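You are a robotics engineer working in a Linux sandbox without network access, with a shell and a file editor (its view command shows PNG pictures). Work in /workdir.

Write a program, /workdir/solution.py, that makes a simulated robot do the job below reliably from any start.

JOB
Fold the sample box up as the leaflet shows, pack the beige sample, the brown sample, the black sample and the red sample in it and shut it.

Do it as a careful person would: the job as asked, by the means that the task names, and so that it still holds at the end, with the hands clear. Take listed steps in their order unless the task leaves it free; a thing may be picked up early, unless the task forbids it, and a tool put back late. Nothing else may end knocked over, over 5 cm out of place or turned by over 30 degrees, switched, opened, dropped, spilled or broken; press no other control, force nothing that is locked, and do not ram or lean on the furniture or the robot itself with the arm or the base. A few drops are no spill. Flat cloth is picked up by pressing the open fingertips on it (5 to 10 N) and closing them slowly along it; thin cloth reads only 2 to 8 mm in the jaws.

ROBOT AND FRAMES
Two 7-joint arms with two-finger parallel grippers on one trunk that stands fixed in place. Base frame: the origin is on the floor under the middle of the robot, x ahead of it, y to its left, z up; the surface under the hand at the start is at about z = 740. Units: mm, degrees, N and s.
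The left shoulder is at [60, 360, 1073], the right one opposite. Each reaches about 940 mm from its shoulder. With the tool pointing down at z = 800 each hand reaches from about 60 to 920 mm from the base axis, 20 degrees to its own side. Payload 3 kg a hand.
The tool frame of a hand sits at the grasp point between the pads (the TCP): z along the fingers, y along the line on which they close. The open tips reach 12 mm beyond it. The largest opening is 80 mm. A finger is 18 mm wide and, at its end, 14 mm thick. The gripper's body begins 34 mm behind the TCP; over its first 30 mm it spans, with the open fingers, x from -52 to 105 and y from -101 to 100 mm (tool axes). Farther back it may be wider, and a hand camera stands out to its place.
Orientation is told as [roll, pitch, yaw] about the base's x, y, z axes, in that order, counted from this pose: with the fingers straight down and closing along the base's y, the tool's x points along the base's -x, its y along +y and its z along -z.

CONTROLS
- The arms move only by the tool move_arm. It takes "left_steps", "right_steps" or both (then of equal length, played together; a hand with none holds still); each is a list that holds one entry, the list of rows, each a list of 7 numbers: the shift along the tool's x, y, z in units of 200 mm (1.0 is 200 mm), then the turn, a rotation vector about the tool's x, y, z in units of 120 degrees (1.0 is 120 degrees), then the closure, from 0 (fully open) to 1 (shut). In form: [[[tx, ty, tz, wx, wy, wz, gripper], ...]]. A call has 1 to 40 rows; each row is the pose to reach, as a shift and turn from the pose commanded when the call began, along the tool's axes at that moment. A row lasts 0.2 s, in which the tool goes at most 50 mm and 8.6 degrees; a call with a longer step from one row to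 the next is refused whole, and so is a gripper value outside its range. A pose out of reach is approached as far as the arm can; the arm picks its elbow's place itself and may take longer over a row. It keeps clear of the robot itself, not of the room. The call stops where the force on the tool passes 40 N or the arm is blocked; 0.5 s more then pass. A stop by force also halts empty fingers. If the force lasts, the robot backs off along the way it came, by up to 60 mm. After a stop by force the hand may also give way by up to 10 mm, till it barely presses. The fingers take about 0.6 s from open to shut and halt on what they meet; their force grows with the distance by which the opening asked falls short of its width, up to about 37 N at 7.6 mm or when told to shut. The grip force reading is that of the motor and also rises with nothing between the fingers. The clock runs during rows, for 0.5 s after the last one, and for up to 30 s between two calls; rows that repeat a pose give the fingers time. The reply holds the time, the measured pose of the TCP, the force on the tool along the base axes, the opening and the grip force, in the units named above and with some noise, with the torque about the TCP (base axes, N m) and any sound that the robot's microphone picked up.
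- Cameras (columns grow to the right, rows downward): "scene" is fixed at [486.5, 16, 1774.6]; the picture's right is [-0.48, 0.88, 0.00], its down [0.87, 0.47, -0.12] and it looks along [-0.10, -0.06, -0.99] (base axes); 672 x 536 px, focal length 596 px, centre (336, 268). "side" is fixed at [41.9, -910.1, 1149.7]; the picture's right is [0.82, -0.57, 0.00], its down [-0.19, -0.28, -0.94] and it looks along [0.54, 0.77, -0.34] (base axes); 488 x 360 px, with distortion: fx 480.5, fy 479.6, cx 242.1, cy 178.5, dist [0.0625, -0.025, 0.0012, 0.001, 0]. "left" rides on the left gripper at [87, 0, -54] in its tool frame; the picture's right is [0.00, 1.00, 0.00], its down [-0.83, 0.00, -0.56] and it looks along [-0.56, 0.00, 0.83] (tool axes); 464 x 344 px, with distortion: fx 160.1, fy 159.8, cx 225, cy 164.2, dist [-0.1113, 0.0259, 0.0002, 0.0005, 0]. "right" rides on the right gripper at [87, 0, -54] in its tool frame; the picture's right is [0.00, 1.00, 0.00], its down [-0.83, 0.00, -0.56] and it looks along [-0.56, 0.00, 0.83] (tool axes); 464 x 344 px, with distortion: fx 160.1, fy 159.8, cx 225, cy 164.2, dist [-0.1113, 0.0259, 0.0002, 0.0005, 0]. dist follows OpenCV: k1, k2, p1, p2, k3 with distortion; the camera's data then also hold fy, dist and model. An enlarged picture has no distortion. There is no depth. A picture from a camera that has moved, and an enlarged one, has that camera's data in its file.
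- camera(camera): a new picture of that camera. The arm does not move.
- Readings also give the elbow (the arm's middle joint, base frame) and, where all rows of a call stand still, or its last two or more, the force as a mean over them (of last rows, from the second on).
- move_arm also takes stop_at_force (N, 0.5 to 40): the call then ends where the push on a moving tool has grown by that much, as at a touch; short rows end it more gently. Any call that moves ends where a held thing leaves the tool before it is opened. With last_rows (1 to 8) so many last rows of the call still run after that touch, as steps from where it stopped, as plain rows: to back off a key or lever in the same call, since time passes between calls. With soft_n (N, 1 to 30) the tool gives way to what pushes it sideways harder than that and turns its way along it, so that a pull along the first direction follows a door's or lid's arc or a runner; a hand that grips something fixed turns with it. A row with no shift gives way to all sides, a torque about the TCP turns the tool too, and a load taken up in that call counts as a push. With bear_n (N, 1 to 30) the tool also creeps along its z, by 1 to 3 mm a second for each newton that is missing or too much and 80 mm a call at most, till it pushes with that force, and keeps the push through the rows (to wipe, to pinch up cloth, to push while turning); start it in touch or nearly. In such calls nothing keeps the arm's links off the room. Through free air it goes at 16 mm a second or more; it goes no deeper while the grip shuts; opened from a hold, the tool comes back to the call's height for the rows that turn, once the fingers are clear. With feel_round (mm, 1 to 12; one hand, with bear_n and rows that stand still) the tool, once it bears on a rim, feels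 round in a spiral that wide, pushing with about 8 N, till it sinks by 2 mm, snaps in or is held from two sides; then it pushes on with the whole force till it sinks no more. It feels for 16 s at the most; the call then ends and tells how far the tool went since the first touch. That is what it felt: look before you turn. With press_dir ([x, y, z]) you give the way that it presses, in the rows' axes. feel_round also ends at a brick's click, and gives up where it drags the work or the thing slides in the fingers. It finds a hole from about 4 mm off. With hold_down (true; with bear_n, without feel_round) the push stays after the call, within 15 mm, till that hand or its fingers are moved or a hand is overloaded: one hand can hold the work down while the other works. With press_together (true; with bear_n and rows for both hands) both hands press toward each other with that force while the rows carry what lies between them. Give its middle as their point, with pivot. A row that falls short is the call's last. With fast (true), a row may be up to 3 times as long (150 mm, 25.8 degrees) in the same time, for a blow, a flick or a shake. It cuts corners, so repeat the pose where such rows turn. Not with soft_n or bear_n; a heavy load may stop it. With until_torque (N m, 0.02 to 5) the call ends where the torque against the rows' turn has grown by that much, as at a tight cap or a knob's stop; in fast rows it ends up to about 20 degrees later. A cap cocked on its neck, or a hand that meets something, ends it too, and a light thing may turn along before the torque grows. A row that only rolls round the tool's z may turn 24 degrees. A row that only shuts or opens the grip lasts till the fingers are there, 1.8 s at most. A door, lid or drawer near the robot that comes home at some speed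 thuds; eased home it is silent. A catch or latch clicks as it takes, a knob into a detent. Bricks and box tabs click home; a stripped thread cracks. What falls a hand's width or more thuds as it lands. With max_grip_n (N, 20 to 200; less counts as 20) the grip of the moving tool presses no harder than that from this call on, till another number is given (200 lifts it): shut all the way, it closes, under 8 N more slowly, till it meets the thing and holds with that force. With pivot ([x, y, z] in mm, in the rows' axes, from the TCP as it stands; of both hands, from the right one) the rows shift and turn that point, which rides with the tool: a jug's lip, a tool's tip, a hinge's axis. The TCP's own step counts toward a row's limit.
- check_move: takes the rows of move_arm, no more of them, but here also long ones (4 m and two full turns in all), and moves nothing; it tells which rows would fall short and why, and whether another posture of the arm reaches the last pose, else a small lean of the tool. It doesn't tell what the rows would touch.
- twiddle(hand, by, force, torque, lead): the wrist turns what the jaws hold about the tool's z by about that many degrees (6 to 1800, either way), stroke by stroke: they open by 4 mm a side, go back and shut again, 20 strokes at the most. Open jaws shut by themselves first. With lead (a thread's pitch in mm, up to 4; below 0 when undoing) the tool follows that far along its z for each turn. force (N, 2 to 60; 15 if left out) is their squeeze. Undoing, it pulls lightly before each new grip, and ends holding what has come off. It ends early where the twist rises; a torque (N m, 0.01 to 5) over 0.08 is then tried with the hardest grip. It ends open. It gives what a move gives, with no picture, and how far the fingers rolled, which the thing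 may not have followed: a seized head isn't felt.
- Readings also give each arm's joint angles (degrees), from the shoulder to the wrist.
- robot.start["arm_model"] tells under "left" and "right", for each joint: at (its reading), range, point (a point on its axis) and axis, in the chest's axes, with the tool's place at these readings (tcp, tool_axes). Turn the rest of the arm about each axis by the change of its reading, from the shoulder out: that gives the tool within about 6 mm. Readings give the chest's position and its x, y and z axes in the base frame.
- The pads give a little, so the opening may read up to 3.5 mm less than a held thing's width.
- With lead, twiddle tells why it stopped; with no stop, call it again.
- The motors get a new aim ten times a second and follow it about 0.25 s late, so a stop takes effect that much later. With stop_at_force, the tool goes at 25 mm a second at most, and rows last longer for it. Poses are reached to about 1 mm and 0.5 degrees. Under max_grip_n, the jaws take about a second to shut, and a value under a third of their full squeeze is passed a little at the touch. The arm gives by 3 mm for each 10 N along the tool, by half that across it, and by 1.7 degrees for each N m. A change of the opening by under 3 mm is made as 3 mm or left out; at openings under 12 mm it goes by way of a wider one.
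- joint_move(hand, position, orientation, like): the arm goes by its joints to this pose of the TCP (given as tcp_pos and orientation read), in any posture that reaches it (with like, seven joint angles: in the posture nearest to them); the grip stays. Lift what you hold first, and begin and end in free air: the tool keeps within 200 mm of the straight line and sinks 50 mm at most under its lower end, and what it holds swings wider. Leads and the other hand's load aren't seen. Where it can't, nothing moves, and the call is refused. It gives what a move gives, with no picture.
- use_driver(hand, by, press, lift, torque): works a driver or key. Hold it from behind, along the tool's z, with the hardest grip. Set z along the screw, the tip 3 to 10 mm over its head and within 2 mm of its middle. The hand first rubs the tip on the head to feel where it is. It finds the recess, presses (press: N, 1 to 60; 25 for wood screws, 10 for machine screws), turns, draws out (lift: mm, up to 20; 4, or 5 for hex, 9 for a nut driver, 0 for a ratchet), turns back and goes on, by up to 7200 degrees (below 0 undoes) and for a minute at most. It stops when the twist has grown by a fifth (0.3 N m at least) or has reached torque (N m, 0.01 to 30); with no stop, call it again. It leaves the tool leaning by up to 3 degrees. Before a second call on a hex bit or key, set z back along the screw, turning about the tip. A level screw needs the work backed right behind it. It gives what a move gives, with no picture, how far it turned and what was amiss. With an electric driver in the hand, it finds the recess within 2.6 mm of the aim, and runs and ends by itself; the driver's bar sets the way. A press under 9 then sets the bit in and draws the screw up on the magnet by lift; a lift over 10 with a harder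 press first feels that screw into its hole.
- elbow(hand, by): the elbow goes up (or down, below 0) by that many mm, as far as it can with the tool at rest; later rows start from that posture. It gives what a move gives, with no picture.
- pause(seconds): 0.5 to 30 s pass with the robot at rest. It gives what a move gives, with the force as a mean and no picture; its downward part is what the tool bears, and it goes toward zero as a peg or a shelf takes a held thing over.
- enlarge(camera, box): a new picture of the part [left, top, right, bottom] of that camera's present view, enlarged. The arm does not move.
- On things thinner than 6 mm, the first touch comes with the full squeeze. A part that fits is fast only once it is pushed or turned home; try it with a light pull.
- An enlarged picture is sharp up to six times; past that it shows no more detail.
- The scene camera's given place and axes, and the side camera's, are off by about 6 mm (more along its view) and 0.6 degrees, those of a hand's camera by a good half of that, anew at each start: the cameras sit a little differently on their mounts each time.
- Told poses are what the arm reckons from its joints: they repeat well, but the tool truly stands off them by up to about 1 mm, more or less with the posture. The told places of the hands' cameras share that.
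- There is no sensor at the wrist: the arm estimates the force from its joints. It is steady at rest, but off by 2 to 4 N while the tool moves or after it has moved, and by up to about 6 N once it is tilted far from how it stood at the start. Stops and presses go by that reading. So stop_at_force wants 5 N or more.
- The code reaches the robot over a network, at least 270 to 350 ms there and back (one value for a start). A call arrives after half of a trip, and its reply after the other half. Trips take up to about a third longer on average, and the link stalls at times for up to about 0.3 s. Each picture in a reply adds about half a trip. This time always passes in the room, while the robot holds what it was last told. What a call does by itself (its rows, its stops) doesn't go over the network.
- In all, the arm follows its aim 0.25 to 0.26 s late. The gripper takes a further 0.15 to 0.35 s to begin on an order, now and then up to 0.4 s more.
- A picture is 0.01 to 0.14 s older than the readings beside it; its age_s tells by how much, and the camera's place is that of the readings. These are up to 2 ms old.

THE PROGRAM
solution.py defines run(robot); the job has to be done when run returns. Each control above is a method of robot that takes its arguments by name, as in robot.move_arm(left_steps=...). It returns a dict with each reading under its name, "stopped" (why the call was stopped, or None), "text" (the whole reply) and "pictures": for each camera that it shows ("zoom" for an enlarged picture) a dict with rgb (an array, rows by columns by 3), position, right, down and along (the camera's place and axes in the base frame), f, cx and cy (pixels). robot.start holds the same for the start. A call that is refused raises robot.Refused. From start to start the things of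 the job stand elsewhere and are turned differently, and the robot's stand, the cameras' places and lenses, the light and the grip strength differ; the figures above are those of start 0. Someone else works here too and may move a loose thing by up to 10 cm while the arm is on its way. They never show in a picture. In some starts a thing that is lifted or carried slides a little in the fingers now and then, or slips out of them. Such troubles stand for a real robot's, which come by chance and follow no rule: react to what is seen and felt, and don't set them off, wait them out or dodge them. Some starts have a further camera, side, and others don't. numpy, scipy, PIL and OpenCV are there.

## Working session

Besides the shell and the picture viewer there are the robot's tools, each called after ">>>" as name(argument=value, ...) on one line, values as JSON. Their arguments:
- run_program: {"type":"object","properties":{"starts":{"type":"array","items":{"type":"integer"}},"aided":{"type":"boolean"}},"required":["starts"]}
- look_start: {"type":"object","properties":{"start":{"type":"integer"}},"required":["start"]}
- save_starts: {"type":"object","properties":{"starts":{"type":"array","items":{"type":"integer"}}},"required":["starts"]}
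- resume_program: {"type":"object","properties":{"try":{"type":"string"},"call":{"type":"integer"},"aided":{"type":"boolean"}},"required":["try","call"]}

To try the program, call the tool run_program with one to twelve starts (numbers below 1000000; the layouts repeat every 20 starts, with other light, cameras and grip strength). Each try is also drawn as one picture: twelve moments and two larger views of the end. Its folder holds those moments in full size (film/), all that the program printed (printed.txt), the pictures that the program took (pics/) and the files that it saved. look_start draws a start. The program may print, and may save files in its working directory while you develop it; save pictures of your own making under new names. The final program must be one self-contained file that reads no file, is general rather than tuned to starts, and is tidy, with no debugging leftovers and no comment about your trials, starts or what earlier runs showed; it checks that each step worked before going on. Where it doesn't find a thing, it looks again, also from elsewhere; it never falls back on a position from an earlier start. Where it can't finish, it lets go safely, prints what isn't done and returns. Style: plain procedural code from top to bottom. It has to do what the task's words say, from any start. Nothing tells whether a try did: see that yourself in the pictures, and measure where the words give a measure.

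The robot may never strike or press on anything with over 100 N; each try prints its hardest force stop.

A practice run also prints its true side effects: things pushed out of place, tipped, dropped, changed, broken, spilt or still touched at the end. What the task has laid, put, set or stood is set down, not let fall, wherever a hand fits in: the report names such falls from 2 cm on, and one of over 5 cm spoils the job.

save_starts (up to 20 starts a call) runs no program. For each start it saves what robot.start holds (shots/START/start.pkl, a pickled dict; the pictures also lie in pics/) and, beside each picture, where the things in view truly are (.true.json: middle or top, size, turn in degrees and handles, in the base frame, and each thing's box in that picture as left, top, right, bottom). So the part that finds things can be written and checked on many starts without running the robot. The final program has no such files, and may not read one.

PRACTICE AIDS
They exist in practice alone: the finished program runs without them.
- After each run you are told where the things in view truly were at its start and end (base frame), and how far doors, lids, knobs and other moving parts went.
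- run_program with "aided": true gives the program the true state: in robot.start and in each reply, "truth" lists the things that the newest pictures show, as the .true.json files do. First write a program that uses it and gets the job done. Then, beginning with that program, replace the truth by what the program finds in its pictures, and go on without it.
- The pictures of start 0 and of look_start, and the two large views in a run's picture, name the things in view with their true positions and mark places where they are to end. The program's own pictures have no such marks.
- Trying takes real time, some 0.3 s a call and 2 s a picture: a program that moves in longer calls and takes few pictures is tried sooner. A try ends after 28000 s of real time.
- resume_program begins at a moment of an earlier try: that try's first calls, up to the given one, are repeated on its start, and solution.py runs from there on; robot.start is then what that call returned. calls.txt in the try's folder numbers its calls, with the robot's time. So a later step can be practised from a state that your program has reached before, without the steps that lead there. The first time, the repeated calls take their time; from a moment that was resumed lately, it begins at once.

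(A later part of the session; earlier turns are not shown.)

```bash
cd /workdir && ls dev && wc -l dev/p*.py && cat dev/build.sh && cat dev/p0_head.py dev/p1_motion.py
```

```text
build.sh
chk.py
dry.py
e1.py
e2.py
e3.py
e4_shut.py
e5.py
e6.py
e7.py
hook.py
kin.py
lib.py
lockstat.py
mk.sh
model.py
off.py
ov.py
p0_head.py
p1_motion.py
p2_vision.py
p2b_things.py
p3_job.py
pol.py
res.sh
smoke.py
st1.py
sum.sh
swings.py
tops.py
view.py
  102 dev/p0_head.py
  195 dev/p1_motion.py
  256 dev/p2_vision.py
  138 dev/p2b_things.py
  782 dev/p3_job.py
   24 dev/pol.py
 1497 total
#!/bin/bash
# build.sh            -> final solution.py
# build.sh dev [first last [state.pkl]] -> with the logging hook
cd /workdir; cat dev/p0_head.py dev/p1_motion.py dev/p2_vision.py dev/p2b_things.py dev/p3_job.py > /tmp/main.py
if [ "$1" = dev ]; then
  (cat /tmp/main.py; echo "FIRST,LAST=${2:-0},${3:-99}"; if [ -n "$4" ]; then echo "STATE='$(gzip -c $4 | base64 -w0)'"; else echo "STATE=None"; fi; cat dev/hook.py $5) > solution.py
else cp /tmp/main.py solution.py; fi
python3 -m py_compile solution.py && wc -l solution.py
"""Fold the sample box, pack the four samples in it and shut it.

Places on the box are given in its own frame: the origin lies on the table under the middle of its
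floor, Y points to the front wall (the robot's left) and X away from the robot.  Lengths are in mm,
angles in degrees.  A hand's pose is (TCP position, tool axes, opening) in the base frame.
"""
from types import SimpleNamespace

import cv2
import numpy as np
from scipy.optimize import least_squares, linear_sum_assignment
from scipy.spatial.transform import Rotation

HANDS = ("left", "right")
COLOURS = ("beige", "brown", "black", "red")
TABLE = 740.0
UP = np.array([0.0, 0.0, 1.0])
FINGERS_DOWN = np.diag([-1.0, 1.0, -1.0])
SHOULDER = {"left": np.array([60.0, 360.0]), "right": np.array([60.0, -360.0])}
SAMPLE = (66.0, 45.0, 18.0)
CARD = 2.6
TRAY = (-86.6, -80.0), (86.6, 78.0)
HOLD_FORCE = 28.0
GRIP_HEIGHT = 4.0
HAND_OUTLINE = [(-106, 0, 0), (55, 0, 0), (-32, -103, 0), (32, -103, 0), (-32, 103, 0), (32, 103, 0)]
WORK_X, WORK_Y = 520.0, -20.0
BASE = (0.0, 0.0, 0.0)

# The panels of the blank, parents first: parent, a point on the hinge, the way the panel points
# from its hinge, and its outline.  A name ending in + or - is the far or the near one of a pair.
# The floor and the back wall both count their bend from the table, so that either can lie on it.
PANELS = {}
for name, parent, hinge, way, half in (
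        ("floor", None, (0, -81.6), (0, 1), [(86.6, -81.6), (86.6, 81.6)]),
        ("front wall", "floor", (0, 81.6), (0, 1), [(88.2, 81.6), (88.2, 128.5)]),
        ("wall top", "front wall", (0, 128.5), (0, 1), [(84, 128.5), (84, 135.3)]),
        ("inner wall", "wall top", (0, 135.3), (0, 1), [(83.5, 135.3), (80.3, 180.4)]),
        ("back wall", None, (0, -81.6), (0, -1), [(86.2, -128.6), (86.2, -81.6)]),
        ("lid", "back wall", (0, -128.6), (0, -1), [(81.8, -281.7), (81.8, -128.6)]),
        ("flap", "lid", (0, -281.7), (0, -1), [(65.3, -319.8), (77, -281.7)])):
    PANELS[name] = (parent, hinge, way, half + [(-x, y) for x, y in half[::-1]])
for sign, end in ((1, "+"), (-1, "-")):
    for name, parent, hinge, way, outline in (
            ("side", "floor", (86.6, 0), (1, 0), [(86.6, -78.2), (133.4, -78.2), (133.4, 78.2), (86.6, 78.2)]),
            ("back ear", "side" + end, (0, -78.2), (0, -1),
             [(89.7, -132), (121, -132), (131.3, -112.5), (131.3, -78.2), (89.7, -78.2)]),
            ("front ear", "side" + end, (0, 78.2), (0, 1),
             [(89.7, 78.2), (131.3, 78.2), (131.3, 118), (121, 137.8), (89.7, 137.8)]),
            ("tab", "inner wall", (0, 180.4), (0, 1), [(30, 180.4), (64, 180.4), (62, 183.6), (32, 183.6)]),
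            ("wing", "lid", (81.8, 0), (1, 0),
             [(81.8, -275), (120.3, -258.5), (120.3, -176.5), (112.5, -160.5), (103, -146.5), (93, -137.5),
              (81.8, -134)])):
        PANELS[name + end] = (parent, (sign * hinge[0], hinge[1]), (sign * way[0], way[1]),
                              [(sign * x, y) for x, y in outline][::sign])
LID_PANELS = {"back wall", "lid", "flap", "wing+", "wing-"}
SLANT = 36.0    # the bend that the back wall's crease keeps by itself

# What the program knows at the moment; run() fills it in.
S = SimpleNamespace()


class Hitch(Exception):
    """A step went wrong; it may be tried again."""


class Lost(Hitch):
    """The box is not where it was looked for."""


class GiveUp(Exception):
    """A step failed and could not be put right."""


def sin(degrees):
    return np.sin(np.radians(degrees))


def cos(degrees):
    return np.cos(np.radians(degrees))


def turn(axis, degrees):
    return Rotation.from_rotvec(np.radians(degrees) * np.asarray(axis, float)).as_matrix()


def wrap(degrees, lowest=-180.0, span=360.0):
    return (degrees - lowest) % span + lowest


def place(points, frame):
    """Points of a frame (x, y, yaw) that lies on the table, in the base frame."""
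    return np.asarray(points, float) @ turn(UP, frame[2]).T + [frame[0], frame[1], TABLE]


def within(points, frame):
    """Points of the base frame, in a frame (x, y, yaw) that lies on the table."""
    return (np.asarray(points, float) - [frame[0], frame[1], TABLE]) @ turn(UP, frame[2])


def grid(xs, ys, z=0.0):
    x, y = np.meshgrid(xs, ys, indexing="ij")
    return np.stack([x, y, np.full(x.shape, float(z))], -1)


# ---------------------------------------------------------------- moving the hands

def lean(yaw, to_front=0.0, to_far=0.0):
    """A hand that points down, turned by yaw (at 0 it closes along Y, its camera toward -X), with its
    wrist leaning toward +Y and toward +X."""
    return turn([1, 0, 0], -to_front) @ turn([0, 1, 0], to_far) @ turn(UP, yaw)


def at(tip, attitude, opening=0.0, frame=None):
    """The pose that has the middle of the fingertips at a point of the box's frame, or of another."""
    frame = S.box if frame is None else frame
    axes = turn(UP, frame[2]) @ attitude @ FINGERS_DOWN
    return place(tip, frame) - 12 * axes[:, 2], axes, opening


def measured(hand, reading=None):
    reading = reading or S.reading
    axes = Rotation.from_euler("xyz", reading[hand + "_orientation"], degrees=True).as_matrix() @ FINGERS_DOWN
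    return np.array(reading[hand + "_tcp_pos"], float), axes, reading[hand + "_gripper_width"]


def tip_of(hand):
    position, axes, _ = measured(hand)
    return within(position + 12 * axes[:, 2], S.box)


def width(hand):
    return S.reading[hand + "_gripper_width"]


def force(hand):
    return np.array(S.reading[hand + "_ft_force"], float)


def aim_where_it_is(hand):
    S.aim[hand] = (*measured(hand)[:2], S.aim[hand][2])


def shifted(hand, by=(0, 0, 0), opening=None):
    position, axes, now = S.aim[hand]
    return position + by, axes, now if opening is None else opening


def raised(hand, height, opening=None):
    """The hand's pose, lifted till its tips are at least that high."""
    return shifted(hand, UP * max(0.0, TABLE + height + 12 - S.aim[hand][0][2]), opening)


def turn_between(a, b):
    return Rotation.from_matrix(a[1].T @ b[1]).as_rotvec(degrees=True)


def play(ways, step=45.0, rest=0, may_stop=False, **options):
    """Takes each named hand through its poses, in rows of at most step mm, and keeps it at the last one
    for rest rows.  Returns why the robot stopped, if it did; a stop that wasn't asked for is a hitch."""
    ways = {hand: [S.aim[hand], *(way if isinstance(way, list) else [way])] for hand, way in ways.items()}
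    rows = {hand: [] for hand in ways}
    for leg in range(1, max(map(len, ways.values()))):
        ends = {hand: (way[min(leg, len(way)) - 1], way[min(leg, len(way) - 1)]) for hand, way in ways.items()}
        count = int(np.ceil(max(max(np.linalg.norm(b[0] - a[0]) / step, np.linalg.norm(turn_between(a, b)) / 8, 1)
                                for a, b in ends.values())))
        for hand, (a, b) in ends.items():
            rows[hand] += [(a[0] + (b[0] - a[0]) * share, a[1] @ turn(turn_between(a, b), share),
                            a[2] + (b[2] - a[2]) * share) for share in np.arange(1, count + 1) / count]
    for hand in ways:
        rows[hand] += rows[hand][-1:] * rest
        S.holds.pop(hand, None)
    for first in range(0, len(rows[hand]), 40):
        steps = {hand + "_steps": [[[*map(float, (row[0] - S.aim[hand][0]) @ S.aim[hand][1] / 200),
                                     *map(float, turn_between(S.aim[hand], row) / 120),
                                     float(np.clip(1 - row[2] / 80, 0, 1))] for row in rows[hand][first:first + 40]]]
                 for hand in ways}
        S.reading = S.robot.move_arm(**steps, **options)
        stopped = S.reading["stopped"]
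        S.clicks += S.reading["text"].count("click")
        for hand in ways:
            S.aim[hand] = rows[hand][first:first + 40][-1]
            if "out of reach" in S.reading["text"] and np.linalg.norm(measured(hand)[0] - S.aim[hand][0]) > 12:
                stopped = stopped or f"the {hand} hand does not reach"
            if stopped or "bear_n" in options:
                aim_where_it_is(hand)
        if stopped:
            break
    if stopped and "passed its limit" in stopped:
        for hand in HANDS:
            aim_where_it_is(hand)
        for hand, spot in list(S.holds.items()):
            press_down(hand, spot)
    if stopped and not may_stop:
        raise Hitch(stopped)
    return stopped


def move(hand, way, step=45.0, **options):
    return play({hand: way}, step, **options)


def move_both(left, right, step=45.0, **options):
    return play({"left": left, "right": right}, step, **options)


def feel(hand, way, step, newtons):
    """A move that ends at a touch; tells whether it did."""
    return bool(move(hand, way, step, may_stop=True, stop_at_force=newtons))


def push_through(hand, poses, step, rest):
    """Reaches one pose after the other, going on where snapping card has stopped the robot."""
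    for pose in poses:
        if all(move(hand, pose, step, rest=rest, may_stop=True) for _ in range(3)):
            raise Hitch("the hand is blocked")


def settle(hand, way, step=45.0):
    """A move that ends at rest in free air, where the reading can correct the aim."""
    move(hand, way, step, rest=2)
    aim_where_it_is(hand)


def wait(seconds):
    S.reading = S.robot.pause(seconds=seconds)


def set_opening(hand, opening):
    move(hand, shifted(hand, opening=opening))


def swing(hand, pose, flare=100, droop=35):
    """Goes to a pose in free air by the joints, into a posture with the upper arm flared outward and
    drooping by about these angles, or straight there if the robot finds no such way."""
    position, axes, opening = pose
    mirror = -1 if hand == "left" else 1
    out = position[:2] - SHOULDER[hand]
    bearing = mirror * np.degrees(np.arctan2(out[1], out[0]))
    yaw = wrap(mirror * np.degrees(np.arctan2(-axes[1, 0], -axes[0, 0])), -110)
    for flare in (flare, flare - 40, flare - 80):
        posture = [bearing - 0.7 * flare, droop, flare, 120, -0.7 * flare, droop, bearing - yaw + 0.6 * flare]
        try:
            S.reading = S.robot.joint_move(
                hand=hand, position=[float(v) for v in position], like=[float(v) for v in posture],
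                orientation=Rotation.from_matrix(axes @ FINGERS_DOWN).as_euler("xyz", degrees=True).tolist())
            break
        except S.robot.Refused:
            continue
    else:
        move(hand, pose, rest=2)
    aim_where_it_is(hand)
    if S.reading["stopped"]:
        raise Hitch(S.reading["stopped"])
    if abs(opening - S.aim[hand][2]) > 1:
        set_opening(hand, opening)


def press_down(hand, spot, ease=(0, 0, 0)):
    """Bears on the card and keeps that push while the other hand works."""
    down = (-UP @ S.aim[hand][1]).tolist()
    move(hand, shifted(hand, ease), rest=3, bear_n=HOLD_FORCE, hold_down=True, press_dir=down)
    S.holds[hand] = spot


def withdraw(hand):
    """Takes a hand off the work and to its waiting place on its own side."""
    if 2 < width(hand) < 25 and S.aim[hand][2] < 1:
        set_opening(hand, 34)
    height = 230 if S.bends["floor"] or S.bends["back wall"] else 130
    if tip_of(hand)[2] < height - 30:
        move(hand, shifted(hand, -40 * S.aim[hand][1][:, 2]), rest=1, may_stop=True)
        aim_where_it_is(hand)
    position, axes, opening = raised(hand, height)
    waiting = np.array([np.clip(S.box[0], 470, 560), 320 if hand == "left" else -420, position[2]])
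    if np.linalg.norm(waiting - S.aim[hand][0]) > 15:
        move(hand, [(position, axes, opening), (waiting, axes, opening)], may_stop=True)
        aim_where_it_is(hand)


def withdraw_both():
    """The hand that holds the card goes last; that is the left one, unless the right one presses on it."""
    for hand in HANDS if "right" in S.holds else HANDS[::-1]:
        withdraw(hand)


def attempt(what, step, *arguments):
    """Runs a step till it works, clearing the hands after each hitch."""
    for _ in range(5):
        try:
            return step(*arguments)
        except Hitch as hitch:
            print(f"{what}: {hitch}")
            withdraw_both()
            if isinstance(hitch, Lost):
                locate_from_above()
                withdraw("left")
    raise GiveUp(f"could not {what}")
```

```bash
cd /workdir && cat dev/p2_vision.py
```

```text
# ---------------------------------------------------------------- pictures

FOCAL, CENTRE, VIEW_SIZE = 160.0, np.array([250.0, 180.0]), (500, 290)
CARD_WARMTH = 0.36      # log(red / blue) of the card, over that of the table
CARD_BLOOM = 0.45       # pixels by which the bright card looks larger than it is


def project(view, points, error=None):
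    """Pixels of base-frame points; error is the camera's shift and turn off its told place."""
    error = S.camera_error[view.hand] if error is None else error
    seen = ((points - view.position) @ view.axes.T - error[:3]) @ turn(error[3:], 1.0)
    return CENTRE + FOCAL * seen[..., :2] / np.maximum(seen[..., 2:], 5.0)


def on_table(eye, points):
    """Where the lines of sight through these points meet the plane of the table."""
    return eye + (points - eye) * (eye[2] - TABLE) / np.maximum(eye[2] - points[..., 2:], 20)


def pick(image, pixels):
    pixels = pixels.astype(np.float32)
    return cv2.remap(image, pixels[..., 0], pixels[..., 1], cv2.INTER_LINEAR)


def paint(mask, pixels, value=1):
    cv2.fillConvexPoly(mask, cv2.convexHull(np.round(pixels * 8).astype(np.int32)), value, shift=3)


def hand_parts(pose, holding):
    """The corners of boxes that enclose a hand: both fingers and what they hold first, then the body, camera
    and wrist."""
    position, axes, opening = pose
    inner = opening / 2 - 3
    boxes = [((-13, 13), (s * inner, s * (inner + 26)), (-34, 15)) for s in (1, -1)]
    if holding:
        boxes.append(((-28, 28), (-inner, inner), (-8, 22)))
    boxes += [((-35, 35), (-105, 105), (-160, -32)), ((-55, 108), (-20, 20), (-115, -32)),
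              ((-70, 70), (-70, 70), (-330, -160))]
    return [np.array(np.meshgrid(*box)).reshape(3, -1).T @ axes.T + position for box in boxes]


def make_view(hand, picture, reading, holding=False):
    """A hand's picture without distortion, as log colours, with the hands masked out."""
    lens = np.array([[picture["f"], 0, picture["cx"]], [0, picture.get("fy", picture["f"]), picture["cy"]], [0, 0, 1]])
    ideal = np.array([[FOCAL, 0, CENTRE[0]], [0, FOCAL, CENTRE[1]], [0, 0, 1]])
    pixels = cv2.initUndistortRectifyMap(lens, np.array(picture.get("dist", [0.0] * 5), float), None, ideal,
                                         VIEW_SIZE, cv2.CV_32FC2)[0]
    rgb = np.asarray(picture["rgb"], np.float32)
    view = SimpleNamespace(hand=hand, position=np.array(picture["position"], float),
                           axes=np.array([picture[k] for k in ("right", "down", "along")], float),
                           colour=np.log(pick(rgb, pixels) + 8))
    view.warmth = view.colour[..., 0] - view.colour[..., 2]
    valid = (pick(np.ones(rgb.shape[:2], np.float32), pixels) > 0.99).astype(np.uint8)
    for other in HANDS:
        for part in hand_parts(measured(other, reading), holding and other == hand)[:-3 if other == hand else None]:
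            paint(valid, project(view, part), 0)
    view.valid = cv2.erode(valid, np.ones((5, 5), np.uint8), borderValue=0).astype(np.float32)
    return view


def look(hand):
    reply = S.robot.camera(camera=hand)
    return make_view(hand, reply["pictures"][hand], S.reading, width(hand) > S.aim[hand][2] + 30)


def chroma(colour):
    return colour[..., :1] - colour[..., 1:]


def table_tint(views):
    """The commonest chroma in the middle of the table, as one camera shows it."""
    patch = grid(np.arange(540, 700, 4), np.arange(-480, 400, 4), TABLE)
    found = []
    for view in views:
        pixels = project(view, patch)
        found.append(chroma(pick(view.colour, pixels))[pick(view.valid, pixels) > 0.99])
    found = np.vstack(found)
    found = found[found[:, 1] < np.percentile(found[:, 1], 20) + CARD_WARMTH / 3]
    return np.median(found, 0)


def cardness(view):
    """+1 where the picture shows card, -1 where it shows something cooler, 0 where it shows nothing."""
    return np.clip((view.warmth - S.tint[view.hand][1]) / CARD_WARMTH * 4 - 1.8, -1, 1) * view.valid


# ---------------------------------------------------------------- finding the box

def rim_points(outline):
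    """Points along an outline and their outward normals."""
    points, normals = [], []
    for a, b in zip(outline, outline[1:] + outline[:1]):
        a, b = np.array([*a, 0.0]), np.array([*b, 0.0])
        length = np.linalg.norm(b - a)
        for share in np.linspace(0, 1, int(length / 5) + 3)[1:-1]:
            points.append(a + share * (b - a))
            normals.append(np.cross(b - a, UP) / length)
    return np.array(points), np.array(normals)


RIMS = {name: rim_points(panel[3]) for name, panel in PANELS.items()}
CORNERS = {name: np.array([(x, y, z) for x, y in panel[3] for z in (-CARD / 2, CARD / 2)])
           for name, panel in PANELS.items()}


def panel_frames(frame, bends):
    """For each panel, the turn and shift that take it from the flat blank to its place."""
    frames = {None: (turn(UP, frame[2]), np.array([frame[0], frame[1], TABLE + CARD / 2]))}
    for name, (parent, hinge, way, _) in PANELS.items():
        axes, origin = frames[parent]
        if bends.get(name):
            bent = turn([way[1], -way[0], 0], bends[name])
            hinge = np.array([*hinge, 0.0])
            axes, origin = axes @ bent, origin + axes @ (hinge - bent @ hinge)
        frames[name] = axes, origin
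    return frames


def silhouette(view, frame, bends, names=PANELS):
    mask = np.zeros(VIEW_SIZE[::-1], np.uint8)
    frames = panel_frames(frame, bends)
    for name in names:
        paint(mask, project(view, CORNERS[name] @ frames[name][0].T + frames[name][1]))
    return mask.astype(np.float32)


def match_outline(view, frame, bends, reach, springy=()):
    """Pairs points on the box's expected outline with the edges of card seen within reach of them.
    The springy panels, whose angles are only roughly known, take no part, and beyond the table's edge
    the outline need not show."""
    frames = panel_frames(frame, bends)
    mask = silhouette(view, frame, bends)
    valid = view.valid * (1 - cv2.dilate(silhouette(view, frame, bends, springy), np.ones((7, 7))))
    steps = np.arange(-reach - 1.5, reach + 1.6, 0.25)
    matches, expected = [], 0
    for name, (points, normals) in RIMS.items():
        axes, origin = frames[name]
        sight = (view.position - origin) @ axes - points
        points = points - np.outer(np.sign(sight[:, 2]) * np.sign((sight * normals).sum(1)), UP) * CARD / 2
        pixels = project(view, points @ axes.T + origin)
        along = project(view, (points + np.cross(UP, normals)) @ axes.T + origin) - pixels
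        out = along[:, ::-1] * [1, -1] / (np.linalg.norm(along, axis=1, keepdims=True) + 1e-9)
        ends = pixels[:, None] + out[:, None] * np.array([[-3], [3]])
        sides = pick(mask, ends)
        out *= np.sign(sides[:, :1] - sides[:, 1:])
        usable = (np.abs(sides[:, 0] - sides[:, 1]) > 0.9) & (pick(valid, ends).min(1) > 0.99)
        usable &= pick(mask, pixels[:, None] + 1.5 * out[:, None])[:, 0] < 0.7
        if not usable.any():
            continue
        points, pixels, out = points[usable], pixels[usable], out[usable]
        line = pixels[:, None] + out[:, None] * steps[:, None]
        profile = cv2.blur(np.minimum(pick(view.warmth, line), S.tint[view.hand][1] + CARD_WARMTH), (5, 1))
        drop = (profile[:, :-8] - profile[:, 8:]) * (pick(view.valid, line)[:, 4:-4] > 0.99)
        drop *= drop == cv2.dilate(drop, np.ones((1, 7)))
        offsets = steps[4:-4][(drop * (1 - 0.3 * np.abs(steps[4:-4]) / reach)).argmax(1)]
        found = (drop.max(1) > CARD_WARMTH / 5) & (np.abs(offsets) <= reach)
        backdrop = on_table(view.position, points @ axes.T + origin)
        expected += (found | (room(S.to_edge, backdrop) > 0)).sum()
        matches.append((name, points[found], (pixels + out * (offsets[:, None] - CARD_BLOOM))[found], out[found]))
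    return matches, expected


def fit_box(views, frame, cameras=(), slant=None, reaches=(9, 5, 3, 2.5)):
    """Fits the box's place to the outlines in the views, and with it the errors of the named cameras, or the slant
    of the floor or the back wall, which is given as the panel and a first guess."""
    start = np.r_[frame, slant[1] if slant else 0.0, np.zeros(6 * len(cameras))]
    doubt = np.r_[5, 5, 1.5, 5, [2, 2, 4, 0.2, 0.2, 0.2] * len(cameras)]

    def bends(values):
        return {**S.bends, "floor": 0.0, "back wall": 0.0, slant[0]: values[3]} if slant else S.bends

    def misses(values):
        frames, errors = panel_frames(values[:3], bends(values)), dict(zip(cameras, values[4:].reshape(-1, 6)))
        result = [(values - start) / doubt * 0.6]
        for view, (matches, _) in zip(views, matched):
            if matches:
                points = np.vstack([p @ frames[name][0].T + frames[name][1] for name, p, _, _ in matches])
                seen, out = (np.vstack([match[k] for match in matches]) for k in (2, 3))
                result.append(((project(view, points, errors.get(view.hand)) - seen) * out).sum(1))
        return np.concatenate(result)

    values = start
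    for reach in reaches:
        matched = [match_outline(view, values[:3], bends(values), reach, S.springy) for view in views]
        values = least_squares(misses, values, loss="cauchy", f_scale=reach / 4, x_scale=doubt, max_nfev=12).x
        S.camera_error.update(zip(cameras, values[4:].reshape(-1, 6)))
    hits = int((np.abs(misses(values)[len(values):]) < 1.8).sum())
    expected = sum(count for _, count in matched)
    return SimpleNamespace(frame=values[:3], bends=bends(values), hits=hits, expected=expected,
                           share=hits / max(1, expected))


def search_box(view, frame, span, yaws):
    """The place within span of the given one where the box's outline fits the card in the view best."""
    step, shifts = 4.0, int(span / 4)
    near = grid(*[np.arange(-110, 111) * step] * 2) + [frame[0], frame[1], TABLE]
    wide = grid(*[np.arange(-110 - shifts, 111 + shifts) * step] * 2) + [frame[0], frame[1], TABLE]
    seen = pick(cardness(view), project(view, wide))
    best = -np.inf, frame
    for yaw in yaws:
        frames = panel_frames((frame[0], frame[1], yaw), S.bends)
        shape = np.zeros(near.shape[:2], np.uint8)
        for name in PANELS:
            cast = on_table(view.position, CORNERS[name] @ frames[name][0].T + frames[name][1])
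            paint(shape, (cast - near[0, 0])[:, 1::-1] / step)
        shape = shape.astype(np.float32)
        score = cv2.matchTemplate(seen, shape - cv2.GaussianBlur(shape, (0, 0), 4), cv2.TM_CCORR)
        i, j = np.unravel_index(score.argmax(), score.shape)
        if score[i, j] > best[0]:
            best = score[i, j], np.array([frame[0] + (i - shifts) * step, frame[1] + (j - shifts) * step, yaw])
    return best[1]


def locate(hand):
    """Looks where the box is now, and returns the view.  While it is held down, its steady panels may be
    out of sight."""
    view = look(hand)
    fit = fit_box([view], S.box)
    if S.holds and fit.expected < 30:
        return view
    if fit.share < 0.8:
        other = fit_box([view], search_box(view, S.box, 130, S.box[2] + np.arange(-39, 40, 3)))
        if other.hits > 1.2 * fit.hits and other.share > fit.share:
            fit = other
    if fit.hits < 20 or fit.share < 0.5:
        raise Lost("the box was not seen clearly")
    S.box = fit.frame
    return view


def locate_from_above():
    """Searches a wider stretch of the table for the box, from high up."""
    move("left", raised("left", 300))
    swing("left", at([np.clip(S.box[0], 450, 600), S.box[1] + 60, 300], lean(-90), S.aim["left"][2], BASE))
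    view = look("left")
    fit = fit_box([view], search_box(view, S.box, 200, S.box[2] + np.arange(-45, 46, 3)))
    if fit.hits > 30 and fit.share > 0.5:
        S.box = fit.frame


def card_seen(view, points):
    """Whether card is seen at those of these points that lie over the table and that the box should not hide."""
    pixels = project(view, points)
    telling = pick(view.valid - cv2.dilate(silhouette(view, S.box, S.bends), np.ones((7, 7))), pixels) > 0.99
    telling &= room(S.to_edge, on_table(view.position, points)) > 0
    return telling.sum() > 10 and pick(cardness(view), pixels)[telling].mean() > -0.2


def still_out(view, name, *parents):
    """Whether card is seen where a panel would be if it and these parents were not folded."""
    axes, origin = panel_frames(S.box, {**S.bends, **dict.fromkeys((name, *parents), 0)})[name]
    low, high = CORNERS[name].min(0), CORNERS[name].max(0)
    shares = np.linspace(0.15, 0.85, 12)
    return card_seen(view, (low + grid(shares, shares, 0.5) * (high - low)) @ axes.T + origin)
```

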